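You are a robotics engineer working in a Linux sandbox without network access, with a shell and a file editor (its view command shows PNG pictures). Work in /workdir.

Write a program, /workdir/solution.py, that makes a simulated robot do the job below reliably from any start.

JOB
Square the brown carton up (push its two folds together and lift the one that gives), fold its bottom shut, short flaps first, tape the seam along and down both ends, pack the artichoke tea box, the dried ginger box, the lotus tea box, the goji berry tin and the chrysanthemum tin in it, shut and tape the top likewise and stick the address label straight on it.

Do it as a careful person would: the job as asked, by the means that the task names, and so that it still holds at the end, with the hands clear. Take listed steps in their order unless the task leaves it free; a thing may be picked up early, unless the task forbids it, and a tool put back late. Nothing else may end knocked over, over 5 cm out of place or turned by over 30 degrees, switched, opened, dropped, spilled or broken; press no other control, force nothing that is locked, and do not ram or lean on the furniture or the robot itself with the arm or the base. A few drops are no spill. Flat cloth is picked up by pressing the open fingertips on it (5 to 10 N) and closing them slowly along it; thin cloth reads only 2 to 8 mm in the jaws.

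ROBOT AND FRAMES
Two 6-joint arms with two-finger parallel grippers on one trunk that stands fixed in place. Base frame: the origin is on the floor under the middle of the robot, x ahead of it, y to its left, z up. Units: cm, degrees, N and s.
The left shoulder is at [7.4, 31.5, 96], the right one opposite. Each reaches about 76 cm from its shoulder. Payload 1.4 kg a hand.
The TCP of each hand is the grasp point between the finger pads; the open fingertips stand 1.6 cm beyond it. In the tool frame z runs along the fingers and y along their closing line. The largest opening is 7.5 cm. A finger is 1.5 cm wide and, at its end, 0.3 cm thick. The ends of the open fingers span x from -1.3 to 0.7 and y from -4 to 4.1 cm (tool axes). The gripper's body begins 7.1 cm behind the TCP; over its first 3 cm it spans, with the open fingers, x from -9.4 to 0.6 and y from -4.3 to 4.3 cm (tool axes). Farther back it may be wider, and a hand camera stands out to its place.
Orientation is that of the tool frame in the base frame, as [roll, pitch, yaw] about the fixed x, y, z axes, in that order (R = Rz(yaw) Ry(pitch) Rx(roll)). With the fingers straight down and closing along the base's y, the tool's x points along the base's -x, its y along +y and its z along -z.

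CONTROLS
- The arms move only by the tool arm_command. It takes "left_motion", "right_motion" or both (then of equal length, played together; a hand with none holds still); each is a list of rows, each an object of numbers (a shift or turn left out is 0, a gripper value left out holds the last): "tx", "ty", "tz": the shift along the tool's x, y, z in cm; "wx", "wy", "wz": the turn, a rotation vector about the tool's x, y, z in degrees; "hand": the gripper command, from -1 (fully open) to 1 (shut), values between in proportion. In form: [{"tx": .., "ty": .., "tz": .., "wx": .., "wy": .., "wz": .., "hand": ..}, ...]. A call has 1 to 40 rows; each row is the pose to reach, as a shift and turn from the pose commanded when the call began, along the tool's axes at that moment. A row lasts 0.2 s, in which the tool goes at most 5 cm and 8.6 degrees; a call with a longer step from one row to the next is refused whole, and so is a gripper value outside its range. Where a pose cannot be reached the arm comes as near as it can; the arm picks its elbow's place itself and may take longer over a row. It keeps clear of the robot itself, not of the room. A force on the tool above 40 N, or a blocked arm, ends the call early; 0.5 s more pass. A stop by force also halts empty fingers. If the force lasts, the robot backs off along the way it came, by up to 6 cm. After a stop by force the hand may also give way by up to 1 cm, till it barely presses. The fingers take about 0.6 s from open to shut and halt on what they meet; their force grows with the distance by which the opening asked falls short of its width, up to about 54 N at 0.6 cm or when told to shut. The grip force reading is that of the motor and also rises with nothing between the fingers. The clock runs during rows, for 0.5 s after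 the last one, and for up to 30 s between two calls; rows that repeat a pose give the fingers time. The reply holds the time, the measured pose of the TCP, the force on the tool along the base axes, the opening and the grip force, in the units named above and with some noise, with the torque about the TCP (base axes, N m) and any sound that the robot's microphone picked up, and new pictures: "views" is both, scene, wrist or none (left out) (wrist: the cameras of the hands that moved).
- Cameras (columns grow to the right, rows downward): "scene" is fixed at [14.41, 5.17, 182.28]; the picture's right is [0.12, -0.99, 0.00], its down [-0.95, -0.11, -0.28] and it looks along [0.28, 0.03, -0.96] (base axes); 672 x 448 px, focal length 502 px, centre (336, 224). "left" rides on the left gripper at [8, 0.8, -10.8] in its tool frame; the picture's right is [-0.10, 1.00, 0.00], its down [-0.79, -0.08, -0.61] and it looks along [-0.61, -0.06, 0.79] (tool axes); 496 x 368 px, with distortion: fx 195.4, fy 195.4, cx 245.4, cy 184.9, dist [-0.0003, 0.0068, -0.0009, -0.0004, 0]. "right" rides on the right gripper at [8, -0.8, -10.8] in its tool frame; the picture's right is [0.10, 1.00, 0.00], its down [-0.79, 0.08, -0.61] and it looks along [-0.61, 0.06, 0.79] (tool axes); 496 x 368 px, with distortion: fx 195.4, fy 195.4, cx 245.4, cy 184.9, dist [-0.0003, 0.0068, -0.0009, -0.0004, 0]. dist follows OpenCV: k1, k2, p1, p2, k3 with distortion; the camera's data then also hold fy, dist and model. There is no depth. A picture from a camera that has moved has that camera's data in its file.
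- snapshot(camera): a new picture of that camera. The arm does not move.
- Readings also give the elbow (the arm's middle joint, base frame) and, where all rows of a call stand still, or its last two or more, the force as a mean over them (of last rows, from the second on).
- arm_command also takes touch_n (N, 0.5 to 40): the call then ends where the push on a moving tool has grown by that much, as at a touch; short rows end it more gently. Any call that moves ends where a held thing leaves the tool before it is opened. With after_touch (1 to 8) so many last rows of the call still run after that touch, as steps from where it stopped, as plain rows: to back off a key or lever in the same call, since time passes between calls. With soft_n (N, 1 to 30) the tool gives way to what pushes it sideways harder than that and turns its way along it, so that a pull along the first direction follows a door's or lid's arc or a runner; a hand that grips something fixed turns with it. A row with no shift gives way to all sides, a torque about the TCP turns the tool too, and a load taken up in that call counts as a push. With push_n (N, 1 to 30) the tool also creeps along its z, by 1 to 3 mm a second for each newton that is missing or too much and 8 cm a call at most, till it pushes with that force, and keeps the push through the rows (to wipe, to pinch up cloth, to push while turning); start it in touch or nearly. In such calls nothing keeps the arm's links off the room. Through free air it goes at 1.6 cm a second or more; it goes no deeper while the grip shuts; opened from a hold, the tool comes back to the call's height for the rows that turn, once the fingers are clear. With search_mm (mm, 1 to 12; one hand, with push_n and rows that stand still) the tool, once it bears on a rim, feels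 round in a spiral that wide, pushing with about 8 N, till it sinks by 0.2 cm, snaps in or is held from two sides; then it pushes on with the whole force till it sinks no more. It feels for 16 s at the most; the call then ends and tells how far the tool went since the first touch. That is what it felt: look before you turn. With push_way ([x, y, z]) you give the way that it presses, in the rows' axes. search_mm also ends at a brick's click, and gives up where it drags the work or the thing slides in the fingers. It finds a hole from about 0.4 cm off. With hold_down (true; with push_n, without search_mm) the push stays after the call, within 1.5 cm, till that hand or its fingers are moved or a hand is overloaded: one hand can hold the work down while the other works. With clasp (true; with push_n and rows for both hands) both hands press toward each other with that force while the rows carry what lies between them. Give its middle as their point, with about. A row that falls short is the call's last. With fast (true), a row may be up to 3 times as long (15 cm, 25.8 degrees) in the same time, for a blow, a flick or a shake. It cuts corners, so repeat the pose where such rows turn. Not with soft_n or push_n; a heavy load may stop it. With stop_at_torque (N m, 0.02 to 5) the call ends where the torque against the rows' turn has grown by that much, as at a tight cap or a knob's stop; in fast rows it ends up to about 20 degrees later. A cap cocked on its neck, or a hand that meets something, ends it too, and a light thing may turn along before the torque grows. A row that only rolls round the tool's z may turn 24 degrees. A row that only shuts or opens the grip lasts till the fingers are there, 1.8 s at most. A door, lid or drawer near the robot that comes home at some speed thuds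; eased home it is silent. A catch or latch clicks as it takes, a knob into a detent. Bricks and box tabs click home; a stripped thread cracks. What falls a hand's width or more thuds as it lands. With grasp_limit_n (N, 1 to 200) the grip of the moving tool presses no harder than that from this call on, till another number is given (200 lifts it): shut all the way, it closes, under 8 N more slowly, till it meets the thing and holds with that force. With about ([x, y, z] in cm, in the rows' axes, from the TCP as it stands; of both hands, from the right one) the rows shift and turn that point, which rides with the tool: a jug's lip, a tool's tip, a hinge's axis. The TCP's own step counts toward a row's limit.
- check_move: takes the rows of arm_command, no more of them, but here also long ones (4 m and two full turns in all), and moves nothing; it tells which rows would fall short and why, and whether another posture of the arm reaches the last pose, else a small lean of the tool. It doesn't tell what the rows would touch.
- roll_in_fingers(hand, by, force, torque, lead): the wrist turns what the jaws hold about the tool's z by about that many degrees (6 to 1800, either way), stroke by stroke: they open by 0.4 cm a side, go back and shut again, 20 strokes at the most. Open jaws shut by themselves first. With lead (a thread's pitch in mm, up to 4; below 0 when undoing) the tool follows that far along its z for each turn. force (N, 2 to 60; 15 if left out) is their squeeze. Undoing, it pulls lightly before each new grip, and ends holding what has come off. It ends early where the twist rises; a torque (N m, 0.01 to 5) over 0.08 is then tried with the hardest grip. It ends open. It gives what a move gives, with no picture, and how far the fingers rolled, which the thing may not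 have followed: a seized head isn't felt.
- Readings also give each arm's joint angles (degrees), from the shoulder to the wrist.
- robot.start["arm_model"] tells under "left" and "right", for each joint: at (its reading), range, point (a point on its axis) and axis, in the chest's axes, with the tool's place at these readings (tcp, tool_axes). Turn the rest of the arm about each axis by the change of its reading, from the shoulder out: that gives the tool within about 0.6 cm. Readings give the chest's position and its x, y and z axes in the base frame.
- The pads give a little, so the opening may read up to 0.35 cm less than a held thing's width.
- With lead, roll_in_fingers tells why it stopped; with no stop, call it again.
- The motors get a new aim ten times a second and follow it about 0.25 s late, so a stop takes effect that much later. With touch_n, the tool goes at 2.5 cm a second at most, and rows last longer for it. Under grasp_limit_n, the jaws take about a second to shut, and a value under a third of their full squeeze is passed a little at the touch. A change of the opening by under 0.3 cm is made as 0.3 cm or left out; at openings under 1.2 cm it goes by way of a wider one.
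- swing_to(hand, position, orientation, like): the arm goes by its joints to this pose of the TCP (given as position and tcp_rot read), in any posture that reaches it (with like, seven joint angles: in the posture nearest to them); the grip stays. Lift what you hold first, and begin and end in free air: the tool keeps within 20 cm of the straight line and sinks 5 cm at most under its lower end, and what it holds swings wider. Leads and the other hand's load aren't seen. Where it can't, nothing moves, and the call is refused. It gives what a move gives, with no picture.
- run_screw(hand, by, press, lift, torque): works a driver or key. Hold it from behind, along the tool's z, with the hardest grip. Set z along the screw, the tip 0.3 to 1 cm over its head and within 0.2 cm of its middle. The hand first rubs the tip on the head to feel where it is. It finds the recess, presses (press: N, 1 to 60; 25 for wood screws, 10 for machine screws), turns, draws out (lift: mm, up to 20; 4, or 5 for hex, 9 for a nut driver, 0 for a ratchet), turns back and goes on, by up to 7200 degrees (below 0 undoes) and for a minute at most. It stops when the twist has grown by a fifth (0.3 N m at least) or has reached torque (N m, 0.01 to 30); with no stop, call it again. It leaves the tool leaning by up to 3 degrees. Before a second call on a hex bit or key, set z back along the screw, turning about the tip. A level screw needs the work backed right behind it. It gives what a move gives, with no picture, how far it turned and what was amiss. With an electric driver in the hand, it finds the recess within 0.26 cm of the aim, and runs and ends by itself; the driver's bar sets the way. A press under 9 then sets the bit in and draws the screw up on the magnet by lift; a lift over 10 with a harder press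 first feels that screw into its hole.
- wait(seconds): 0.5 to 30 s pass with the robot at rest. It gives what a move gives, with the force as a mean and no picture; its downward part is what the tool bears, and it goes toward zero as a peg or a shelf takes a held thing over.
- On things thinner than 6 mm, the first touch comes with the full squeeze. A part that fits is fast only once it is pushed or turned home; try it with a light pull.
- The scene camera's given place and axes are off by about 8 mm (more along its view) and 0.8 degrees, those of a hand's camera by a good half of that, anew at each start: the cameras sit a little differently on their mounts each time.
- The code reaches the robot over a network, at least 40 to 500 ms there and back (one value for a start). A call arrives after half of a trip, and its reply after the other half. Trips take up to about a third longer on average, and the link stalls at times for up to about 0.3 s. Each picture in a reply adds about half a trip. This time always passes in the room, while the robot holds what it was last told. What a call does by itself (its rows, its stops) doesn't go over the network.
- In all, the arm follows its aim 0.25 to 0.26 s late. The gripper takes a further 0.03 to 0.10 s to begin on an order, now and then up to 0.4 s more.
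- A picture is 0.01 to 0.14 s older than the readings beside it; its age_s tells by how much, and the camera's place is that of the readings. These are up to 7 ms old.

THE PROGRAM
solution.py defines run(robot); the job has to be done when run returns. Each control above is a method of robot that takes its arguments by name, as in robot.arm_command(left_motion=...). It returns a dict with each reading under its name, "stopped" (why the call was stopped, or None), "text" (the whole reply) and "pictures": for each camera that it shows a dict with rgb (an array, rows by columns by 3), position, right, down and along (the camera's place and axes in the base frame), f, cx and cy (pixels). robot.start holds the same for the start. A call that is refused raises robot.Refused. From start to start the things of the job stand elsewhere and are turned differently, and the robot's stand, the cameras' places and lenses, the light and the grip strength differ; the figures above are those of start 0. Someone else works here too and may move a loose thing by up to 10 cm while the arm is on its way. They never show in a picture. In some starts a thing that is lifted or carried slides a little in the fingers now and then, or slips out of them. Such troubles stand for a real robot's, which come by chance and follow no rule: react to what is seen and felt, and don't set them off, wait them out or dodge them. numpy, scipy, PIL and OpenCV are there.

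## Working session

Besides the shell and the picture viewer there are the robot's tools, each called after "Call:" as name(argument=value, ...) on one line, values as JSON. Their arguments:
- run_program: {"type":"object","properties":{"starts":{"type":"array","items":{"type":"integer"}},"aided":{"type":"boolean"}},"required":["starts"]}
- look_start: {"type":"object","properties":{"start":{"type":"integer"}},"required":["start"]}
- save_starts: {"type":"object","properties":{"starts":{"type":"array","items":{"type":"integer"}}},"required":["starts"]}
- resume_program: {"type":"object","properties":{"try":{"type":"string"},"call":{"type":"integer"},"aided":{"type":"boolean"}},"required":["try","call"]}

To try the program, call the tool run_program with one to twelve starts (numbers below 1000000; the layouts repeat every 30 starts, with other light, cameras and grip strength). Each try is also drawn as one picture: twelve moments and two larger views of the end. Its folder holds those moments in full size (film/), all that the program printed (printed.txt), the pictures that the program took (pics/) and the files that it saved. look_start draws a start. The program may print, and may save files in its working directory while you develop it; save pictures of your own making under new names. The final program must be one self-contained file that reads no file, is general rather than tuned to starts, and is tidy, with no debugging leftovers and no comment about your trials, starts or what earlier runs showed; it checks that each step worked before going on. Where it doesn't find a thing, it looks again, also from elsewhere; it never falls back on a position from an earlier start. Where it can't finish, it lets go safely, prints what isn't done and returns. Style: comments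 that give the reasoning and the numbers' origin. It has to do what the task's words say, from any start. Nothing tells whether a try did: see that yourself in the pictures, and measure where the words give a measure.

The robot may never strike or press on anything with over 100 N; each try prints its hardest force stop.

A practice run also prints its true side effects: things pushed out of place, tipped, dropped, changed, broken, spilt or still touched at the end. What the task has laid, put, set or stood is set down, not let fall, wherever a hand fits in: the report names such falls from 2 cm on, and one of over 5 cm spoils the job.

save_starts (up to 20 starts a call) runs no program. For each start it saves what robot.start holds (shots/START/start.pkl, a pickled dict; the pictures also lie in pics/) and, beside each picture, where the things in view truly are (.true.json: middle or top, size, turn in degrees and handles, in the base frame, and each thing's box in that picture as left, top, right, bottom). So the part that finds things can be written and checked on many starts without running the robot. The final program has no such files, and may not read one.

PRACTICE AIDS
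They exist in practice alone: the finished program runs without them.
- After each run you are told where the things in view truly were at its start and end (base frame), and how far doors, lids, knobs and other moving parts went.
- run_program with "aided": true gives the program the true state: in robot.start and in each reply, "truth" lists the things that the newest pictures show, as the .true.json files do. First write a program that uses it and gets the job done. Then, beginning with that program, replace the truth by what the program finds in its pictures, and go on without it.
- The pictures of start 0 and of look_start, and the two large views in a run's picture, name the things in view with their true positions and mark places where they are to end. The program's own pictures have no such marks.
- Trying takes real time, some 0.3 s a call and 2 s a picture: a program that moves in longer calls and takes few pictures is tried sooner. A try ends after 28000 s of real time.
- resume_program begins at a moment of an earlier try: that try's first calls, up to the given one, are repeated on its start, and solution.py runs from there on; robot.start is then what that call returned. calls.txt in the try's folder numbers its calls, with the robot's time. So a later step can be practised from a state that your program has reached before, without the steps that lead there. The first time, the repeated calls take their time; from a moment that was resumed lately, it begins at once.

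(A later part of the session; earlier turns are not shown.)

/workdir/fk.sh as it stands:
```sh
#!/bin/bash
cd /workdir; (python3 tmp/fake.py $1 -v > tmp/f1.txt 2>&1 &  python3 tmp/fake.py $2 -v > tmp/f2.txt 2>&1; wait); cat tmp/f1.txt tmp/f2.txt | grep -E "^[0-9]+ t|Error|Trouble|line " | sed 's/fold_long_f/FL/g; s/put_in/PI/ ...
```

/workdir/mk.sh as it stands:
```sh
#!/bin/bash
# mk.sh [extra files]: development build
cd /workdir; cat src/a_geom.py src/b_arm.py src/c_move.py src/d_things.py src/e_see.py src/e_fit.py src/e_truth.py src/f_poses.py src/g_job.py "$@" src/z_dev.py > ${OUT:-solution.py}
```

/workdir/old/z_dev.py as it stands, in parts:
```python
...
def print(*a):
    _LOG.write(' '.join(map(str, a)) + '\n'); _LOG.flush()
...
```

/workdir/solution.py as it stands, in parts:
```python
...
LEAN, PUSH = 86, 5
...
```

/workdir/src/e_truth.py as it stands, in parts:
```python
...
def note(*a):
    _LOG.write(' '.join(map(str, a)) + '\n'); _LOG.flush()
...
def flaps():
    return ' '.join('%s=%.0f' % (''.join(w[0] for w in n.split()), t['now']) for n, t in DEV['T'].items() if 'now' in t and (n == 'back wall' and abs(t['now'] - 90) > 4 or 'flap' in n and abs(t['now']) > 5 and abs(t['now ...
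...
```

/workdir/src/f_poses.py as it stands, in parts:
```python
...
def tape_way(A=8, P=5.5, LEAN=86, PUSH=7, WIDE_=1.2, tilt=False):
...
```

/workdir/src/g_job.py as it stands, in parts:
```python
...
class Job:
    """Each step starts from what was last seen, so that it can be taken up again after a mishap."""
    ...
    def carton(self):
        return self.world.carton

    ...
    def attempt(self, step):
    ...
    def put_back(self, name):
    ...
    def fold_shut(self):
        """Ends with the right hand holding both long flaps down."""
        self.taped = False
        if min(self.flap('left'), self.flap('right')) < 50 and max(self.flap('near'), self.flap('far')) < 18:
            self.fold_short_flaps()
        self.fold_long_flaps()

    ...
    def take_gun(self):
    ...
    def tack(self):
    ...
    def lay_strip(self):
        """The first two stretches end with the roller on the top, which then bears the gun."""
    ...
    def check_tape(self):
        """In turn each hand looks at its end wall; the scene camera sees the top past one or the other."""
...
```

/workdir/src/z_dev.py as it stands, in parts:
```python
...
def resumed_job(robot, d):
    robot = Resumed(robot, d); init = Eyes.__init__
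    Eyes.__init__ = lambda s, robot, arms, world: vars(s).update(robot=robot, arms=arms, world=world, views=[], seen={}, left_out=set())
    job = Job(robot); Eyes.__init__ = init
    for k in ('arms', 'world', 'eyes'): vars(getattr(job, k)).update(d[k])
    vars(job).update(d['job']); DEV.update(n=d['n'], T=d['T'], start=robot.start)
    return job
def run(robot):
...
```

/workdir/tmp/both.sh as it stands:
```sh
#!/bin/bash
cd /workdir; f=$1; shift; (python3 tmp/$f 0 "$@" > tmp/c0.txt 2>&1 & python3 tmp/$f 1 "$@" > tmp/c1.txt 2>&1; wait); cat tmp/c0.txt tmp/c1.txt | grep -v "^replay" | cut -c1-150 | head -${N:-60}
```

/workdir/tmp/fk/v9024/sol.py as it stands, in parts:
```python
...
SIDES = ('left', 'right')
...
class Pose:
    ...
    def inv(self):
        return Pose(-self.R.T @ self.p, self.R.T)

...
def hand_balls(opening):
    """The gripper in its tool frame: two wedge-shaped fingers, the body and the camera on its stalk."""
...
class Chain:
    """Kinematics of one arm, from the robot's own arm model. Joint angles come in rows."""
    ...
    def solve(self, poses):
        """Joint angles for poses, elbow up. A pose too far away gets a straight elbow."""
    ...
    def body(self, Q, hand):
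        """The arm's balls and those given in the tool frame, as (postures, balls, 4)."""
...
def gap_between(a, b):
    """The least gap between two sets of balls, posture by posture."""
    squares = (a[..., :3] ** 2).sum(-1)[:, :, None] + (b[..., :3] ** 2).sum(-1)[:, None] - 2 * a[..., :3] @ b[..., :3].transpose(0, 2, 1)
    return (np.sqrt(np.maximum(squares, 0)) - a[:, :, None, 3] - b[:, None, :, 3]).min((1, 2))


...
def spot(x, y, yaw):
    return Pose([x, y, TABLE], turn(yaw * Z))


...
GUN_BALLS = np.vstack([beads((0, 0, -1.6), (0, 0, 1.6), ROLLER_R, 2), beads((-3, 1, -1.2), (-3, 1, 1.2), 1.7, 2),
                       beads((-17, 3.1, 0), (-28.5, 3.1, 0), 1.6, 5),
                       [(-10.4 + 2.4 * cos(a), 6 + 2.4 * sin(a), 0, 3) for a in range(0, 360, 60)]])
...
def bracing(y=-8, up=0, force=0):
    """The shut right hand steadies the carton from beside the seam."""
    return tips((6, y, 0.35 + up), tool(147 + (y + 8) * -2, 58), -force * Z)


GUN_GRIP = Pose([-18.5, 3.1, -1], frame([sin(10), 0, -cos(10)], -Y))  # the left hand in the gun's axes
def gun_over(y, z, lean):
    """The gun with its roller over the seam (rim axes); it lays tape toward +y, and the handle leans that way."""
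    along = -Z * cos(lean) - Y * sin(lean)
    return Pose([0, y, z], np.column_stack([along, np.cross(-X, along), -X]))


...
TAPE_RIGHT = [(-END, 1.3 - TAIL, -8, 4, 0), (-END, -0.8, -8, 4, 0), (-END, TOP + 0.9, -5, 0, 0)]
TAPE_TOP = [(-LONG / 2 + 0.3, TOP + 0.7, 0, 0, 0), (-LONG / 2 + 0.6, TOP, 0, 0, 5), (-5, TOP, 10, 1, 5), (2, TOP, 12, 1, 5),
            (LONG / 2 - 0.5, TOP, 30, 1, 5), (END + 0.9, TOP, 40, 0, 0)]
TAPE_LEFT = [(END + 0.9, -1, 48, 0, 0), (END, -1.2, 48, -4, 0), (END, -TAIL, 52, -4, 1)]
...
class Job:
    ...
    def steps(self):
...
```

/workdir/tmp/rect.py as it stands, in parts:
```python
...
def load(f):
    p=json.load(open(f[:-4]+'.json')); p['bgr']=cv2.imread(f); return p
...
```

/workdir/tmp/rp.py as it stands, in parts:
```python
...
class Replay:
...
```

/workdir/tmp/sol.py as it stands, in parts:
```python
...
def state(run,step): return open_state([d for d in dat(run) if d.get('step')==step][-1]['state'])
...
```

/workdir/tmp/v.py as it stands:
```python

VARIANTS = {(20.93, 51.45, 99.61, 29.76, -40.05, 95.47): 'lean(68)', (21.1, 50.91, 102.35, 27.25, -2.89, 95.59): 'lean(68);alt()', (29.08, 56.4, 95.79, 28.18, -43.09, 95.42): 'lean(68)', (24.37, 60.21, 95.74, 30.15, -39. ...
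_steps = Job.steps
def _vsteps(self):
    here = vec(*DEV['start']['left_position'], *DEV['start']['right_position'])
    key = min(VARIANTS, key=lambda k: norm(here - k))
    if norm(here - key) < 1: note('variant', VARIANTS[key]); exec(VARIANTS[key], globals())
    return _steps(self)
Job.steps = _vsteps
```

```bash
cd /workdir && cat tmp/var.py; cat tmp/sol.py; cat tmp/rp.py; sed -n 1,60p tmp/fake.py
```

```text
"""var.py 'START:code;code' ... -> appends per-start overrides to tmp/v.py (keyed on the left arm's start position)"""
import sys,pickle
V={}
for a in sys.argv[1:]:
    n,code=a.split(':',1); s=pickle.load(open('/workdir/shots/%d/start.pkl'%int(n),'rb')); V[tuple(s['left_position']+s['right_position'])]=code
print('''
VARIANTS = %r
_steps = Job.steps
def _vsteps(self):
    here = vec(*DEV['start']['left_position'], *DEV['start']['right_position'])
    key = min(VARIANTS, key=lambda k: norm(here - k))
    if norm(here - key) < 1: note('variant', VARIANTS[key]); exec(VARIANTS[key], globals())
    return _steps(self)
Job.steps = _vsteps
'''%V)
"""LOADER (exec it; do not overwrite): builds src (or $SOL) as module S, exports its names; dat(run), state(run,step), job_at(run,step)"""
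import os; os.environ["OMP_NUM_THREADS"]=os.environ["OPENBLAS_NUM_THREADS"]="1"
import sys,json,glob,importlib.util,subprocess,atexit,shutil,types
_d='/workdir/tmp/fk/v%d'%os.getpid(); os.makedirs(_d,exist_ok=True); os.chdir(_d); atexit.register(shutil.rmtree,_d,True)
if 'SOL' not in os.environ: subprocess.run('OUT=%s/sol.py /workdir/mk.sh %s'%(_d,os.environ.get('EXTRA','/dev/null')),shell=True)
_sp=importlib.util.spec_from_file_location('sol',os.environ.get('SOL',_d+'/sol.py')); S=importlib.util.module_from_spec(_sp); _sp.loader.exec_module(S)
globals().update({k:v for k,v in vars(S).items() if not k.startswith('__')})
def dat(run): return [json.loads(l) for l in open('/workdir/runs/%s/dat.jsonl'%run)]
def state(run,step): return open_state([d for d in dat(run) if d.get('step')==step][-1]['state'])
def job_at(run,step): return resumed_job(types.SimpleNamespace(),state(run,step))
"""replay: exec this after sol.py; job=replay(run,step,until) runs the job's code on the recorded replies until call number `until` is asked for"""
import glob,cv2
class Done(Exception): pass
class Replay:
    class Refused(Exception): pass
    def __init__(s,run,n,until):
        D=dat(run); s.R={d['n']:d for d in D if 'r' in d}; s.n=n; s.until=until
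        F=[f for f in sorted(glob.glob('/workdir/runs/%s/pics/*.png'%run)) if not f.split('/')[-1].startswith('000_')]
        s.P={d['n']:f for d,f in zip([d for d in D if 'pic' in d],F)}
    def pic(s,n):
        c=json.load(open(s.P[n][:-4]+'.json')); c=dict(c.get('camera',c)); c['rgb']=cv2.imread(s.P[n])[...,::-1].copy(); return c
    def __getattr__(s,control):
        def call(**k):
            if s.n+1>=s.until: raise Done()
            s.n+=1; d=s.R[s.n]
            while d['control']!=control or control=='snapshot' and not s.P[s.n].endswith(k['camera']+'.png'):
                if control=='snapshot' and d['control']!='snapshot': print('replay: out of step at',s.n)
                if d['control']!='snapshot' and control!='snapshot': break
                s.n+=1; d=s.R[s.n]
            DEV['n']=s.n-1
            r=dict(d['r'],text='\n'.join(d['extra'])); r.setdefault('stopped',None)
            if control=='snapshot': r['pictures']={k['camera']:s.pic(s.n)}
            return r
        return call
def replay(run,step,until,show=True):
    st=state(run,step); job=resumed_job(Replay(run,st['n'],until),st); S._LOG.seek(0); S._LOG.truncate()
    try:
        for name,f in job.steps()[step:]:
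            job.attempt(f); job.arms.wait(.5)
    except Done: pass
    except Trouble as e: print('gave up',e)
    if show: print(open('log.txt').read())
    return job
def overlay(job,out='/workdir/tmp/a.png',only=None,scale=1.0):
    e=job.eyes; T=[]
    for v in e.views:
        im=np.clip(v.rgb-6,0,255).astype(np.uint8)[...,::-1].copy(); parts=e.everything(v); o=Outline(v,e.camera(v),parts); off,st=o.match(v,4)
        for p,k,s_,of in zip(o.pixels,o.part,st,off):
            if only is None or parts[k].owner in only: cv2.circle(im,tuple(int(x) for x in p.round()),1,(0,255,0) if (s_*np.exp(-(of/2.5)**2)).max()>.2 else (255,0,255),-1)
        T.append(cv2.resize(im,(int(im.shape[1]*448/im.shape[0]),448)))
    cv2.imwrite(out,cv2.resize(np.hstack(T),None,fx=scale,fy=scale,interpolation=cv2.INTER_AREA))
"""offline stand-in: python tmp/fake.py STARTS [-v]: kinematics + clearance only"""
import sys,pickle,json,os,glob,importlib.util,numpy as np,re
d='/workdir/tmp/fk/%d'%os.getpid(); os.makedirs(d,exist_ok=True); os.chdir(d)
sp=importlib.util.spec_from_file_location('sol','/workdir/solution.py'); S=importlib.util.module_from_spec(sp); sp.loader.exec_module(S)
from scipy.spatial.transform import Rotation
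S.STIFFNESS=S.STIFFNESS*1e4
class Refused(Exception): pass
def truth(n):
    L=lambda k:{t['name']:t for f in sorted(glob.glob('/workdir/shots/%d/pics/000_*.true.json'%k)) for t in json.load(open(f))['things']}
    T,N=L(n),L(29); sh=np.round((np.array(T['lotus tea box']['centre'])-N['lotus tea box']['centre'])/5)*5 if n not in(2,24) else np.array([-5*(n==2),0,0])
    for k in('red tape gun','brown carton',*S.GOODS):
        if k not in T: T[k]=dict(N[k],centre=(N[k]['centre']+sh).tolist())
    T['back wall']=dict(name='back wall',now=178)
    return [t for k,t in T.items() if not k.startswith('brown carton ')]
class FakeEyes:
    def __init__(s,robot,arms,world):
        s.arms,s.world,s.seen=arms,world,{}; s.T={t['name']:t for t in robot.start['truth']}
        s.mount={h:arms.read[h].inv()@S.View(h,robot.start['pictures'][h]).read for h in S.SIDES}
    def survey(s):
        S.DEV['T']=dict(s.T); w=s.world; P=w.places
        for k in S.LOOSE: P[k]=S.thing_truth(k)
        P['address label']=S.Pose(P['address label'].p,S.turn(S.wrap(S.yaw_of(P['address label']),180)*S.Z)); P['label feeder']=P['address label']@S.FEEDER_PLACE
        P['table']=S.spot(*(np.round((P['tape gun'].p[:2]-[34.4,14.9])/5)*5+[29.9,47.5]),0); P['instruction board']=P['table']@S.Pose([37.8,-55.1,0])
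        w.carton=S.carton_truth(S.Carton(S.spot(42,-6,0))); S.DEV['T']={}; return []
    def look_at_carton(s,*a,**k): s.arms.robot.t+=2; return True
    look_at=look_at_held=look_at_carton
    def doubt(s,*a,**k): pass
    save=restore=doubt
    place=S.Eyes.place
    def shows(s,m,p,n): return np.ones(len(p))
    def sure(s,n): return True
    def take(s,*a): pass
S.Eyes=FakeEyes; S.show_look=S.film=lambda *a:None; S.pack_state=lambda j:None; S.ATTEMPTS=1
class Fake:
    Refused=Refused; FAKE=1
    def __init__(s,n):
        s.start=pickle.load(open('/workdir/shots/%d/start.pkl'%n,'rb')); s.start['truth']=truth(n)
        s.K={h:S.Chain(s.start,h) for h in S.SIDES}; s.T={h:s.K[h].pose(np.array(s.start[h+'_joint angles'])[S.JOINTS]) for h in S.SIDES}; s.w={h:7.5 for h in S.SIDES}; s.t=0
        s.T={h:S.Pose(s.start[h+'_position'],Rotation.from_euler('xyz',s.start[h+'_tcp_rot'],degrees=True).as_matrix()) for h in S.SIDES}
    def reply(s,text='',stopped=None):
        r=dict(s.start,text=text,stopped=stopped,clock=s.t); r.pop('truth')
        for h in S.SIDES:
            T=s.T[h]; r[h+'_position']=T.p.tolist(); r[h+'_tcp_rot']=Rotation.from_matrix(T.R).as_euler('xyz',degrees=True).tolist(); r[h+'_joint angles']=np.insert(s.K[h].solve([T])[0],2,0).tolist(); r[h+'_width']=s.w[h]
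        return r
    def snapshot(s,camera): s.t+=.2; return s.reply()
    def wait(s,seconds): s.t+=seconds; return s.reply()
    def swing_to(s,**k): return s.reply()
    def arm_command(s,left_motion=None,right_motion=None,**kw):
        M={h:m for h,m in(('left',left_motion),('right',right_motion)) if m}; n=len(next(iter(M.values()))); W={}; B={}; w=s.job.world
        f=sys._getframe(); names=[]
        while f: names.append((f.f_code.co_name,f.f_lineno,f.f_locals)); f=f.f_back
        top=[x for x in names if x[2].get('self') is s.job][0]; travel=any(x[0]=='travel' for x in names)
        for h in S.SIDES:
            P=[s.T[h]@S.Pose([r['tx'],r['ty'],r['tz']],S.turn([r['wx'],r['wy'],r['wz']])) for r in M[h]] if h in M else [s.T[h]]*n
            for a,b in zip([s.T[h]]+P,P):
                dd,an=a.gap(b)
                if dd>5 or an>8.6: raise Refused('long row %s %.1f %.1f'%(h,dd,an))
            s.T[h]=P[-1]
            if h in M and 'hand' in M[h][-1]:
                s.w[h]=(1-M[h][-1]['hand'])*3.75
```

```bash
cd /workdir && cat > tmp/x.py <<'EOF'
LIMIT=900
ATTEMPTS=3
WAYS=({}, {})
def _tape(self):
    second = int(self.carton.flaps['lower', 'near'] > 45)
    tape_way(**WAYS[second]); note('variant', WAYS[second])
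    if not self.flaps_held and not self.taped:
        self.fold_shut()
    if self.flaps_held or getattr(self, 'stripped', None) != second:
        self.take_gun()
        if self.flaps_held:
            self.tack()
        self.lay_strip()
        self.stripped = second
        self.put_back('tape gun')
    note('tape ok', self.check_tape())
Job.tape = _tape
EOF
python3 - <<'EOF'
import subprocess
L={1:dict(LEAN=86,PUSH=8),2:dict(LEAN=86,PUSH=8,tilt=True),3:dict(LEAN=76,PUSH=8),4:dict(LEAN=76,PUSH=8,WIDE_=2,tilt=True),5:dict(LEAN=86,PUSH=6,WIDE_=2),6:dict(LEAN=86,PUSH=10)}
R={1:dict(A=8,P=5.5),2:dict(A=2,P=5.5),3:dict(A=8,P=4.5),4:dict(A=8,P=6.5)}
S=[2,3,6,7,11,13,17,18,21,22,23,24]
a=[]
for i,s in enumerate(S):
    w=(dict(L[i%6+1],**R[i%4+1]),dict(L[(i+3)%6+1],**R[(i+2)%4+1]))
    a.append('%d:WAYS=%r'%(s,w))
open('tmp/v.py','w').write(subprocess.run(['python3','tmp/var.py']+a,capture_output=True,text=True).stdout)
EOF
./mk.sh tmp/x.py tmp/v.py && time ./fk.sh 0:15 15:30 300
```

```text
0 t743 E 3.0 3.0 1.0 1.9 1.0 G 0.8 1.8 0.9 1.5 1.6 5.7 run_gun:arms=1.2 brace:arms=1.2 reach_for:l.11x11x6=0.3 reach_for:l.8x5x4=0.4 approachT:l.j3=3.0 reach_forT:l.j4=3.7 stick_label:arms=2.3
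1 t745 E 1.6 1.7 1.0 1.9 1.0 G 0.6 1.7 0.9 2.1 1.7 1.3 run_gun:arms=1.2 brace:arms=1.2 reach_for:l.11x11x6=0.1 reach_for:l.8x5x4=0.4 approachT:l.j4=3.7 stick_label:arms=2.3
2 t732 E 2.8 1.7 1.0 1.9 1.0 G 0.9 0.4 2.4 1.3 3.3 4.4 drag_into_p:r.11x8x0=0.5 run_gun:arms=1.2 brace:arms=1.2 reach_forT:l.carton=0.8 reach_for:l.11x11x6=0.4 PI:l.11x11x6=0.4 approachT:l.j4=3.7 stick_label:arms=2.2
3 t743 E 2.8 1.8 1.0 1.9 1.3 G 0.7 2.1 1.0 2.2 1.5 4.3 drag_into_p:r.11x8x0=0.0 run_gun:arms=1.2 brace:arms=1.2 reach_for:l.11x11x6=0.2 reach_for:l.8x5x4=0.5 approachT:l.j4=3.9 stick_label:arms=2.2
4 t732 E 0.8 0.8 1.0 1.6 0.9 G 0.7 1.4 1.0 2.2 1.2 2.0 PF:l.11x11x6=-0.0 run_gun:arms=1.2 brace:arms=1.2 reach_for:l.11x11x6=0.2 reach_for:l.8x5x4=0.2 approachT:l.j4=4.0 reach_forT:l.j3=3.1 run_gun:l.11x12x12=-0.2 stick_label:arms=2.2
5 t745 E 1.8 1.9 1.0 1.9 1.3 G 0.5 2.0 1.0 2.2 1.5 5.1 run_gun:arms=1.2 brace:arms=1.2 reach_for:l.11x11x6=0.0 reach_for:l.8x5x4=0.5 approachT:l.j4=3.8 stick_label:arms=2.2
6 t741 E 1.6 0.7 1.0 1.6 1.0 G 0.7 2.5 0.9 2.2 1.6 3.1 run_gun:arms=1.2 brace:arms=1.2 reach_for:l.11x11x6=0.2 reach_for:l.8x5x4=0.4 run_gun:l.18x20x8=-2.0 stick_label:arms=2.3
7 t742 E 0.2 0.7 1.0 1.6 1.0 G 0.7 1.5 0.9 2.2 1.6 2.6 approachT:r.24x84x5=0.2 PF:l.11x11x6=-0.1 PF:r.24x84x5=0.2 PF:r.11x8x0=-0.4 PF:r.12x12x8=-0.7 overbend:l.11x11x6=-0.1 overbend:l.5x5x4=0.1 run_gun:arms=1.2 brace:arms=1.2 reach_for:l.11x11x6=0.2 reach_for:l.8x5x4=0.5 approachT:l.j3=3.6 reach_for
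8 t743 E 2.9 3.0 1.3 2.0 1.0 G 0.5 1.8 1.0 1.9 1.8 5.9 run_gun:arms=1.2 brace:arms=1.2 reach_for:l.11x11x6=0.0 approachT:l.j3=3.1 reach_forT:l.j4=3.8 stick_label:arms=2.3
9 t744 E 2.8 3.0 1.3 2.1 1.0 G 0.7 1.9 1.0 2.2 1.5 5.9 run_gun:arms=1.2 brace:arms=1.2 reach_for:l.11x11x6=0.2 reach_for:l.8x5x4=0.5 approachT:l.j4=3.7 reach_forT:l.j4=3.7 stick_label:arms=2.3
10 t742 E 3.0 3.0 1.3 2.1 1.0 G 0.5 1.8 1.0 1.9 1.8 5.2 run_gun:arms=1.2 brace:arms=1.2 reach_for:l.11x11x6=0.0 approachT:l.j3=3.1 reach_forT:l.j4=3.8 stick_label:arms=2.2
11 t744 E 2.2 3.0 1.3 2.0 1.0 G 0.5 2.0 1.0 2.5 1.8 5.4 run_gun:arms=1.2 brace:arms=1.2 reach_for:l.11x11x6=-0.0 reach_for:l.8x5x4=0.5 reach_forT:l.j4=4.0 approachT:l.j4=3.7 stick_label:arms=2.3
12 t746 E 3.0 3.0 1.0 1.9 1.0 G 0.7 2.0 1.0 2.2 1.5 6.4 run_gun:arms=1.2 brace:arms=1.2 reach_for:l.11x11x6=0.2 reach_for:l.8x5x4=0.5 approachT:l.j4=3.7 reach_forT:l.j4=3.7 stick_label:arms=2.3
13 t731 E 1.5 0.6 1.0 1.8 1.0 G 0.6 1.7 1.0 2.2 1.4 3.3 run_gun:arms=1.2 brace:arms=1.2 run_gun:l.11x12x12=0.2 reach_for:l.11x11x6=0.1 reach_for:l.8x5x4=0.5 reach_forT:l.j4=3.8 stick_label:arms=2.3
14 t742 E 3.0 3.0 1.0 1.9 1.3 G 0.5 1.8 1.0 1.9 1.8 5.8 run_gun:arms=1.2 brace:arms=1.2 reach_for:l.11x11x6=0.0 approachT:l.j3=3.2 reach_forT:l.j4=3.8 stick_label:arms=2.3
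15 t742 E 1.5 1.9 1.0 1.9 1.0 G 0.6 1.7 1.0 2.2 1.5 5.1 run_gun:arms=1.2 brace:arms=1.2 reach_for:l.11x11x6=0.1 reach_for:l.8x5x4=0.5 approachT:l.j4=3.8 stick_label:arms=2.2
16 t743 E 3.0 3.0 1.0 1.9 1.0 G 0.5 2.0 1.0 2.5 1.8 5.0 run_gun:arms=1.2 brace:arms=1.2 reach_for:l.11x11x6=-0.0 reach_for:l.8x5x4=0.5 reach_forT:l.j3=3.7 approachT:l.j4=3.6 stick_label:arms=2.3
17 t732 E 0.9 1.7 1.0 1.7 1.0 G 0.4 1.4 1.0 2.2 1.8 4.4 PF:l.11x11x6=-0.0 run_gun:arms=1.2 brace:arms=1.2 reach_for:l.11x11x6=-0.1 reach_for:l.8x5x4=0.5 reach_forT:l.j4=3.7 stick_label:arms=2.3
18 t749 E 2.4 2.9 1.0 2.5 1.0 G 0.5 1.5 1.0 1.4 1.6 4.0 run_gun:arms=1.2 brace:arms=1.2 reach_for:l.11x11x6=0.0 approachT:l.j3=3.2 reach_forT:l.j4=3.9 approachT:l.j4=3.7 stick_label:arms=2.3
19 t732 E 2.7 3.0 1.3 2.0 1.0 G 0.8 1.5 1.0 2.0 1.7 2.9 run_gun:arms=1.2 brace:arms=1.2 reach_for:l.11x11x6=0.3 reach_for:l.8x5x4=0.4 stick_label:arms=2.3
20 t744 E 2.1 1.8 1.3 2.0 1.0 G 0.7 1.6 0.9 2.1 1.5 5.1 run_gun:arms=1.2 brace:arms=1.2 reach_for:l.11x11x6=0.2 reach_for:l.8x5x4=0.4 approachT:l.j4=3.7 reach_forT:l.j4=4.0 run_gun:l.11x12x12=-0.4 stick_label:arms=2.3
21 t740 E 0.8 0.7 1.2 1.6 1.0 G 0.5 2.5 1.0 2.2 1.6 1.4 PF:l.11x11x6=0.0 PF:r.11x8x0=0.4 run_gun:arms=1.2 brace:arms=1.2 reach_for:l.11x11x6=0.0 reach_for:l.8x5x4=0.5 approachT:l.j4=3.9 reach_forT:l.j4=3.8 run_gun:l.18x20x8=-1.7 run_gun:l.11x12x12=-3.0 stick_label:arms=2.2
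22 t744 E 3.0 2.0 1.0 1.8 1.3 G 0.7 2.5 0.9 1.6 1.5 3.5 surveyT:l.j4=2.8 drag_into_p:r.11x8x0=-0.2 run_gun:arms=1.2 brace:arms=1.2 reach_for:l.11x11x6=0.2 reach_for:l.8x5x4=0.4 run_gun:l.18x20x8=0.1 stick_label:arms=2.3
23 t747 E 2.0 1.7 1.0 1.9 1.0 G 0.5 2.0 0.9 2.1 1.5 4.6 run_gun:arms=1.2 brace:arms=1.2 reach_for:l.11x11x6=-0.0 reach_for:l.8x5x4=0.4 approachT:l.j4=3.8 reach_forT:l.j4=3.5 approachT:l.j3=3.0 stick_label:arms=2.3
24 t745 E 3.0 3.0 1.0 1.9 1.0 G 0.9 2.0 1.0 2.5 1.5 4.6 run_gun:arms=1.2 brace:arms=1.2 reach_for:l.8x5x4=0.4 approachT:l.j4=3.8 stick_label:arms=2.3
25 t745 E 2.9 3.0 1.3 2.1 1.0 G 0.7 2.0 1.0 2.2 1.5 3.3 run_gun:arms=1.2 brace:arms=1.2 reach_for:l.11x11x6=0.2 reach_for:l.8x5x4=0.5 approachT:l.j4=3.7 reach_forT:l.j4=3.7 stick_label:arms=2.3
26 t744 E 3.0 3.0 1.3 2.1 1.0 G 0.7 2.0 1.0 2.2 1.5 5.8 run_gun:arms=1.2 brace:arms=1.2 reach_for:l.11x11x6=0.2 reach_for:l.8x5x4=0.5 approachT:l.j4=3.6 reach_forT:l.j4=3.7 stick_label:arms=2.3
27 t744 E 3.0 3.0 1.3 2.1 1.0 G 0.7 2.0 1.0 2.2 1.5 5.8 run_gun:arms=1.2 brace:arms=1.2 reach_for:l.11x11x6=0.2 reach_for:l.8x5x4=0.5 approachT:l.j4=3.7 reach_forT:l.j4=3.7 stick_label:arms=2.3
28 t744 E 3.0 3.0 1.3 2.1 1.0 G 0.7 2.0 1.0 2.2 1.5 5.8 run_gun:arms=1.2 brace:arms=1.2 reach_for:l.11x11x6=0.2 reach_for:l.8x5x4=0.5 approachT:l.j4=3.7 reach_forT:l.j4=3.7 stick_label:arms=2.3
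29 t745 E 3.0 3.0 1.3 2.1 1.0 G 0.7 2.0 1.0 2.2 1.5 5.8 run_gun:arms=1.2 brace:arms=1.2 reach_for:l.11x11x6=0.2 reach_for:l.8x5x4=0.5 approachT:l.j4=3.6 reach_forT:l.j4=3.6 stick_label:arms=2.3
real	3m51.333s
user	7m10.029s
sys	0m9.192s
```

```bash
cd /workdir && sed -n 60,110p tmp/fake.py | cut -c1-260; cat > tmp/g.py <<'EOF'
exec(open('/workdir/tmp/sol.py').read())
import pickle
st=pickle.load(open('/workdir/shots/0/start.pkl','rb')); ch={s:Chain(st,s) for s in SIDES}
rim=spot(42,1,-37)+12.7*Z
gb=np.c_[GUN_GRIP.inv()@GUN_BALLS[:,:3],GUN_BALLS[:,3]]
def gaps(s,b):
    L=[rim@gun_over(*s[:3])@GUN_GRIP]; Rr=[rim@b]
    r=ch['right'].body(ch['right'].solve(Rr),hand_balls(0))
    return gap_between(ch['left'].body(ch['left'].solve(L),hand_balls(2.2)),r)[0], gap_between(np.c_[L[0]@gb[:,:3],gb[:,3]][None],r)[0]
for name,ss in (('right',TAPE_RIGHT),('top',TAPE_RIGHT[-1:]+TAPE_TOP),('left',TAPE_TOP[-1:]+TAPE_LEFT)):
    print(name,' '.join('%.1f/%.1f'%gaps(s,bracing(name)) for s in ss))
EOF
python3 tmp/g.py
```

```text
                s.w[h]=(1-M[h][-1]['hand'])*3.75
                if s.w[h]==0 and not travel: s.w[h]={'stand_up':.3,'pinch':.3,'take_gun':2.2,'put_in':S.GRIPPED.get(top[2].get('name')),'take_label':.02}.get(top[0],0)
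            Q=s.K[h].solve(P); B[h]=s.K[h].body(Q,np.vstack([S.hand_balls(s.w[h]),s.job.arms.held[h]]))
            if h not in M: continue
            m=np.minimum(Q-s.K[h].low,s.K[h].high-Q).min(0); W['%s j%d'%(h[0],m.argmin()+1)]=(m.min(),4)
            near=[] if travel else {'put_in':[top[2].get('name')],'put_back':[top[2].get('name')],'take_gun':['tape gun'],'reach_for':[top[2].get('name'),'label feeder'],'take_label':['address label','label feeder'],'stick_label':['address label'],'smooth_labe
            for b in w.room(without=near): W['%s %s'%(h[0],'x'.join('%.0f'%v for v in b.half*2))]=min(W.get('%s %s'%(h[0],'x'.join('%.0f'%v for v in b.half*2)),(99,0)),(b.gap(B[h][:,4:]).min(),.5))
            if w.carton:
                W[h[0]+' table']=(w.table().gap(B[h][:,4:]).min(),1 if travel else -1.6)
                if travel: W[h[0]+' carton']=(min(b.gap(B[h][:,4:]).min() for b in w.carton.plates().values()),1)
        W['arms']=(S.gap_between(B['left'],B['right']).min(),3)
        s.t+=.2*n+.8; bad=' '.join('%s=%.1f'%(k,v) for k,(v,lim) in W.items() if v<lim)
        return s.reply('CLEAR %s:%d%s '%(top[0],top[1],'T'*travel)+bad if bad else '')
if __name__=='__main__':
    for n in eval('[%s]'%sys.argv[1]) if ':' not in sys.argv[1] else range(*map(int,sys.argv[1].split(':'))):
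        f=Fake(n); S._LOG.seek(0); S._LOG.truncate(); S.DEV.update(n=0,T={})
        try: S.run(f)
        finally:
            L=open('log.txt').read().split('\n'); worst={}
            if '-v' in sys.argv: print('\n'.join(l for l in L if re.search('CLEAR|place|==|route|grasp|TROUBLE',l)))
            for a in L:
                m=re.search(r'CLEAR (\w+):\d+(T?) (.*)',a)
                for k,v in re.findall(r'([a-z]+ ?[\w]*)=(-?[\d.]+)',m[3]) if m else []: key=m[1][:11]+m[2]+':'+k.replace(' ','.'); worst[key]=min(worst.get(key,99),float(v))
            print(n,'t%.0f'%f.t,'E',*[l.split('ease ')[1] for l in L if l.startswith('place')],'G',*[l.split('ease ')[1] for l in L if l.startswith('grasp')],*['%s=%.1f'%k for k in worst.items()],flush=True)
right 10.8/2.1 7.6/1.4 5.3/1.5 4.9/1.5 4.9/1.5 7.0/1.7 9.6/1.9 9.6/1.5 8.9/1.2
top 10.1/2.7 11.7/3.4 18.4/9.1 24.3/11.9 28.8/14.8
left 25.6/13.2 27.7/14.2 29.0/15.2 32.8/19.0 32.7/19.1 31.5/17.9 31.6/18.8 31.6/18.8 33.9/21.2 33.4/21.7
```

```bash
cd /workdir && cat >> tmp/x.py <<'EOF'
_su = Job.stand_up
def _stand_up(self, upright):
    tape_way(); _su(self, upright)
Job.stand_up = _stand_up
EOF
cat > tmp/smoke.py <<'EOF'
import os; os.environ['EXTRA']=os.environ.get('EXTRA','/dev/null')
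exec(open('/workdir/tmp/sol.py').read()); exec(open('/workdir/tmp/rp.py').read())
import traceback
R=os.environ.get('RUN','033_start35'); old=R<'034'
for step in range(int(sys.argv[1]),12 if old else 16,2):
    try: st=state(R,step)
    except Exception: print(step,'no state'); continue
    job=resumed_job(Replay(R,st['n'],st['n']+70),st)
    if old and job.carton: job.site=job.carton.place
    try: job.attempt(job.steps()[step+4*(old and step>7)][1]); print(step,'done')
    except (Done,Trouble) as e: print(step,type(e).__name__,e)
    except Exception: print(step,traceback.format_exc()[-400:])
EOF
time EXTRA="/workdir/tmp/x.py" tmp/both.sh smoke.py; ./mk.sh tmp/x.py tmp/v.py
```

```text
0 done
2 done
4 Done 
6 done
8 Done 
10 le "/workdir/tmp/fk/v17415/sol.py", line 264, in call
    trace(self, control, self.reply)  #D
    ~~~~~^^^^^^^^^^^^^^^^^^^^^^^^^^^
  File "/workdir/tmp/fk/v17415/sol.py", line 1222, in trace
    if r.get('clock', 0) > globals().get('LIMIT', 1500): raise RuntimeError('out of time')
                                                         ^^^^^^^^^^^^^^^^^^^^^^^^^^^^^^^^^
RuntimeError: out of time

1 done
3 Done 
5 done
7 done
9 Done 
11 le "/workdir/tmp/fk/v17416/sol.py", line 264, in call
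    trace(self, control, self.reply)  #D
    ~~~~~^^^^^^^^^^^^^^^^^^^^^^^^^^^
  File "/workdir/tmp/fk/v17416/sol.py", line 1222, in trace
    if r.get('clock', 0) > globals().get('LIMIT', 1500): raise RuntimeError('out of time')
                                                         ^^^^^^^^^^^^^^^^^^^^^^^^^^^^^^^^^
RuntimeError: out of time

real	1m32.700s
user	2m42.911s
sys	0m2.683s
```

```bash
cd /workdir && sed -i 's/range(int(sys.argv\[1\]),12 if old else 16,2)/range(int(sys.argv[1])+int(os.environ.get("FROM",0)),12 if old else 16,2)/' tmp/smoke.py && FROM=10 tmp/both.sh smoke.py; ./mk.sh tmp/x.py tmp/v.py; python3 -c "import ast;ast.parse(open('solution.py').read())"
```

```text
10 done
11 Done 
```

Call:
run_program(starts=[2,3,6,7,11,13,17,18,21,22,23,24], aided=true)

```text
start 2: the program ran to its end; ended at 733 s after 374 calls; force stops 1, the hardest at 40 N; side effects: none; picture: runs/034_start2/film.png
truly, at the start (base frame, cm): brown carton middle [41.8, 1.0, 74.2], turned -90.0 degrees; artichoke tea box middle [49.6, 37.0, 76.8], turned -5.0 degrees; brown carton inside top [37.3, 1.0, 81.8], turned -90.0 degrees; dried ginger box middle [49.0, 29.6, 76.8], turned -5.0 degrees; lotus tea box middle [48.4, 22.2, 76.8], turned -5.0 degrees; goji berry tin middle [60.2, 33.9, 76.8], turned -5.0 degrees; chrysanthemum tin middle [59.4, 23.9, 76.8], turned -5.0 degrees; address label middle [52.7, -31.5, 81.5], turned -90.0 degrees; brown carton back bottom flap middle [32.9, -14.0, 75.1], turned to 0.0 degrees (shut 90.0, open 0.0); brown carton front bottom flap middle [32.9, 1.0, 74.2], turned to 0.0 degrees (shut 90.0, open 0.0); brown carton back wall middle [41.8, -14.0, 75.1], turned to 178.0 degrees (shut 90.0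, open 0.0); brown carton left bottom flap middle [33.3, 4.5, 74.8], turned to 0.0 degrees (shut 90.0, open 0.0); brown carton left wall middle [41.8, 4.5, 74.8], turned to 2.0 degrees (shut 90.0, open 0.0); brown carton back top flap middle [50.7, -14.0, 75.1], turned to 0.0 degrees (shut 90.0, open 0.0); brown carton front top flap middle [50.7, 1.0, 74.2], turned to 0.0 degrees (shut 90.0, open 0.0); brown carton left top flap middle [50.3, 4.5, 74.8], turned to 0.0 degrees (shut 90.0, open 0.0)
truly, at the end (base frame, cm): brown carton middle [46.7, -1.3, 79.2], turned -126.0 degrees; artichoke tea box middle [41.3, 9.7, 76.7], turned 56.0 degrees; brown carton inside top [40.5, 3.1, 74.8], turned -126.0 degrees; dried ginger box middle [39.7, -3.6, 76.7], turned -129.0 degrees; lotus tea box middle [46.8, 5.5, 76.7], turned 55.0 degrees; goji berry tin middle [60.2, 33.9, 76.8], turned -5.0 degrees; chrysanthemum tin middle [53.0, 28.3, 76.8], turned -6.0 degrees; address label middle [52.7, -31.5, 81.5], turned -90.0 degrees; red tape gun middle [35.1, 29.4, 76.9], turned -93.0 degrees; brown carton back top flap middle [33.9, 7.1, 88.1], turned to 0.2 degrees (shut 90.0, open 0.0); brown carton left top flap middle [46.9, 12.1, 87.7], turned to -1.5 degrees (shut 90.0, open 0.0); brown carton back wall middle [33.9, 7.1, 79.2], turned to 92.6 degrees (shut 90.0, open 0.0); brown carton left wall middle [46.8, 12.0, 79.2], turned to 87.4 degrees (shut 90.0, open 0.0); brown carton right top flap middle [33.8, -6.2, 87.7], turned to 0.0 degrees (shut 90.0, open 0.0); herb order board middle [54.0, 29.4, 74.4], turned -5.0 degrees; label feeder middle [55.3, -31.5, 77.7], turned -90.0 degrees
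truly, parts that move: brown carton back bottom flap turns from 90 (shut) to 0 (open) degrees: 0 at the start, -21.8 to 90.3 on the way, 90.2 at the end; brown carton front bottom flap turns from 90 (shut) to 0 (open) degrees: 0 at the start, -1.8 to 90.3 on the way, 90.2 at the end; brown carton back wall turns from 90 (shut) to 0 (open) degrees: 178 at the start, 45 to 178 on the way, 92.6 at the end; brown carton left bottom flap turns from 90 (shut) to 0 (open) degrees: 0 at the start, 0 to 135.4 on the way, 89.9 at the end; brown carton left wall turns from 90 (shut) to 0 (open) degrees: 2 at the start, 2 to 135 on the way, 87.4 at the end; brown carton back top flap turns from 90 (shut) to 0 (open) degrees: 0 at the start, -0.3 to 4 on the way, 0.2 at the end; brown carton front top flap turns from 90 (shut) to 0 (open) degrees: 0 at the start, -18.8 to 4.3 on the way, -6.9 at the end; brown carton left top flap turns from 90 (shut) to 0 (open) degrees: 0 at the start, -2 to 1.6 on the way, -1.5 at the end

start 3: the program ran to its end; ended at 860 s after 492 calls; force stops 0; side effects: none; picture: runs/034_start3/film.png
truly, at the start (base frame, cm): brown carton middle [41.8, 1.0, 74.2], turned -90.0 degrees; artichoke tea box middle [60.0, 31.5, 76.8], turned -90.0 degrees; brown carton inside top [37.3, 1.0, 81.8], turned -90.0 degrees; dried ginger box middle [52.6, 31.5, 76.8], turned -90.0 degrees; lotus tea box middle [45.2, 31.5, 76.8], turned -90.0 degrees; goji berry tin middle [57.8, 20.7, 76.8], turned -90.0 degrees; chrysanthemum tin middle [47.8, 20.7, 76.8], turned -90.0 degrees; address label middle [52.7, -31.5, 81.5], turned -90.0 degrees; brown carton right bottom flap middle [33.3, -17.5, 74.4], turned to -0.0 degrees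 (shut 90.0, open 0.0); label feeder middle [55.3, -31.5, 77.7], turned -90.0 degrees; brown carton right wall middle [41.8, -17.5, 74.4], turned to 2.0 degrees (shut 90.0, open 0.0); brown carton back bottom flap middle [32.9, -14.0, 75.1], turned to 0.0 degrees (shut 90.0, open 0.0); brown carton back wall middle [41.8, -14.0, 75.1], turned to 178.0 degrees (shut 90.0, open 0.0); red tape gun middle [34.3, 29.0, 76.9], turned -90.0 degrees; brown carton back top flap middle [50.7, -14.0, 75.1], turned to 0.0 degrees (shut 90.0, open 0.0); water cooler cool paddle middle [59.4, 59.5, 80.1], turned to -0.0 degrees (shut 0.0, open 22.0)
truly, at the end (base frame, cm): brown carton middle [48.1, -1.5, 79.2], turned -121.0 degrees; address label middle [44.2, 1.6, 84.5], turned -28.0 degrees; red tape gun middle [34.2, 29.2, 76.9], turned -89.0 degrees; brown carton left top flap middle [45.3, 9.2, 83.9], turned to 90.0 degrees (shut 90.0, open 0.0); label feeder middle [55.3, -31.5, 77.7], turned -90.0 degrees; brown carton back top flap middle [38.5, 5.0, 84.3], turned to 90.2 degrees (shut 90.0, open 0.0); brown carton back wall middle [35.2, 7.0, 79.2], turned to 87.6 degrees (shut 90.0, open 0.0); brown carton right wall middle [35.9, -6.8, 79.2], turned to 92.4 degrees (shut 90.0, open 0.0); brown carton left wall middle [47.4, 12.4, 79.2], turned to 92.4 degrees (shut 90.0, open 0.0); brown carton right top flap middle [38.0, -3.7, 83.9], turned to 90.0 degrees (shut 90.0, open 0.0); herb order board middle [52.8, 26.5, 74.4], turned -90.0 degrees; brown carton front top flap middle [44.8, 0.5, 84.3], turned to 90.3 degrees (shut 90.0, open 0.0); water cooler cool paddle middle [59.4, 59.5, 80.1], turned to -0.0 degrees (shut 0.0, open 22.0)
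truly, parts that move: brown carton right bottom flap turns from 90 (shut) to 0 (open) degrees: -0 at the start, -0 to 131.4 on the way, 89.7 at the end; brown carton right wall turns from 90 (shut) to 0 (open) degrees: 2 at the start, 2 to 135 on the way, 92.4 at the end; brown carton back bottom flap turns from 90 (shut) to 0 (open) degrees: 0 at the start, -20.2 to 90.3 on the way, 90 at the end; brown carton back wall turns from 90 (shut) to 0 (open) degrees: 178 at the start, 45 to 178 on the way, 87.6 at the end; brown carton back top flap turns from 90 (shut) to 0 (open) degrees: 0 at the start, -0.9 to 90.3 on the way, 90.2 at the end; water cooler cool paddle turns from 0 (shut) to 22 (open) degrees: -0 at the start, -0 to -0 on the way, -0 at the end; brown carton left wall turns from 90 (shut) to 0 (open) degrees: 2 at the start, 2 to 117.5 on the way, 92.4 at the end; brown carton left top flap turns from 90 (shut) to 0 (open) degrees: 0 at the start, -0.6 to 125.5 on the way, 90 at the end

start 6: the program ran to its end; ended at 256 s after 148 calls; force stops 1, the hardest at 40 N; side effects: none; picture: runs/034_start6/film.png
truly, at the start (base frame, cm): brown carton middle [35.6, 7.3, 74.2], turned -83.0 degrees; artichoke tea box middle [55.0, 41.5, 76.8], turned -90.0 degrees; brown carton inside top [31.1, 6.8, 81.8], turned -83.0 degrees; dried ginger box middle [47.6, 41.5, 76.8], turned -90.0 degrees; lotus tea box middle [40.2, 41.5, 76.8], turned -90.0 degrees; goji berry tin middle [52.8, 30.7, 76.8], turned -90.0 degrees; chrysanthemum tin middle [42.8, 30.7, 76.8], turned -90.0 degrees; address label middle [45.5, -26.2, 81.5], turned -78.0 degrees; brown carton back bottom flap middle [28.5, -8.6, 75.1], turned to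 0.0 degrees (shut 90.0, open 0.0); brown carton front bottom flap middle [26.7, 6.3, 74.2], turned to 0.0 degrees (shut 90.0, open 0.0); brown carton left bottom flap middle [26.7, 9.8, 74.8], turned to 0.0 degrees (shut 90.0, open 0.0); brown carton back wall middle [37.3, -7.6, 75.1], turned to 178.0 degrees (shut 90.0, open 0.0); brown carton left wall middle [35.2, 10.8, 74.8], turned to 2.0 degrees (shut 90.0, open 0.0); brown carton back top flap middle [46.2, -6.5, 75.1], turned to 0.0 degrees (shut 90.0, open 0.0); brown carton front top flap middle [44.4, 8.3, 74.2], turned to 0.0 degrees (shut 90.0, open 0.0); brown carton left top flap middle [43.6, 11.8, 74.8], turned to 0.0 degrees (shut 90.0, open 0.0)
truly, at the end (base frame, cm): brown carton middle [28.0, -8.6, 86.6], turned -112.0 degrees; artichoke tea box middle [55.0, 41.5, 76.8], turned -90.0 degrees; brown carton inside top [35.1, -11.5, 91.1], turned -112.0 degrees; dried ginger box middle [47.6, 41.5, 76.8], turned -90.0 degrees; lotus tea box middle [40.2, 41.5, 76.8], turned -90.0 degrees; goji berry tin middle [52.8, 30.7, 76.8], turned -90.0 degrees; chrysanthemum tin middle [42.8, 30.7, 76.8], turned -90.0 degrees; address label middle [45.5, -26.2, 81.5], turned -78.0 degrees; brown carton left bottom flap middle [38.6, -2.7, 94.9], turned to 20.9 degrees (shut 90.0, open 0.0); brown carton front bottom flap middle [27.9, -8.6, 95.5], turned to -1.4 degrees (shut 90.0, open 0.0); brown carton back bottom flap middle [42.4, -15.3, 95.5], turned to -8.6 degrees (shut 90.0, open 0.0); brown carton right bottom flap middle [32.2, -19.2, 93.1], turned to 62.9 degrees (shut 90.0, open 0.0); brown carton left wall middle [39.2, -1.5, 86.6], turned to 86.8 degrees (shut 90.0, open 0.0); brown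 carton back wall middle [41.9, -15.1, 86.6], turned to 93.2 degrees (shut 90.0, open 0.0); brown carton right wall middle [30.8, -22.2, 86.6], turned to 86.8 degrees (shut 90.0, open 0.0); brown carton left top flap middle [39.1, -1.5, 78.2], turned to 0.5 degrees (shut 90.0, open 0.0)
truly, parts that move: brown carton back bottom flap turns from 90 (shut) to 0 (open) degrees: 0 at the start, -20.9 to 1.2 on the way, -8.6 at the end; brown carton front bottom flap turns from 90 (shut) to 0 (open) degrees: 0 at the start, -4.4 to 0.7 on the way, -1.4 at the end; brown carton left bottom flap turns from 90 (shut) to 0 (open) degrees: 0 at the start, 0 to 41.2 on the way, 20.9 at the end; brown carton back wall turns from 90 (shut) to 0 (open) degrees: 178 at the start, 45 to 178 on the way, 93.2 at the end; brown carton left wall turns from 90 (shut) to 0 (open) degrees: 2 at the start, 2 to 124.9 on the way, 86.8 at the end; brown carton back top flap turns from 90 (shut) to 0 (open) degrees: 0 at the start, 0 to 1.5 on the way, 1.2 at the end; brown carton front top flap turns from 90 (shut) to 0 (open) degrees: 0 at the start, 0 to 0.8 on the way, 0.8 at the end; brown carton left top flap turns from 90 (shut) to 0 (open) degrees: 0 at the start, 0 to 1.4 on the way, 0.5 at the end

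start 7: the program ran to its end; ended at 908 s after 457 calls; force stops 0; side effects: none; picture: runs/034_start7/film.png
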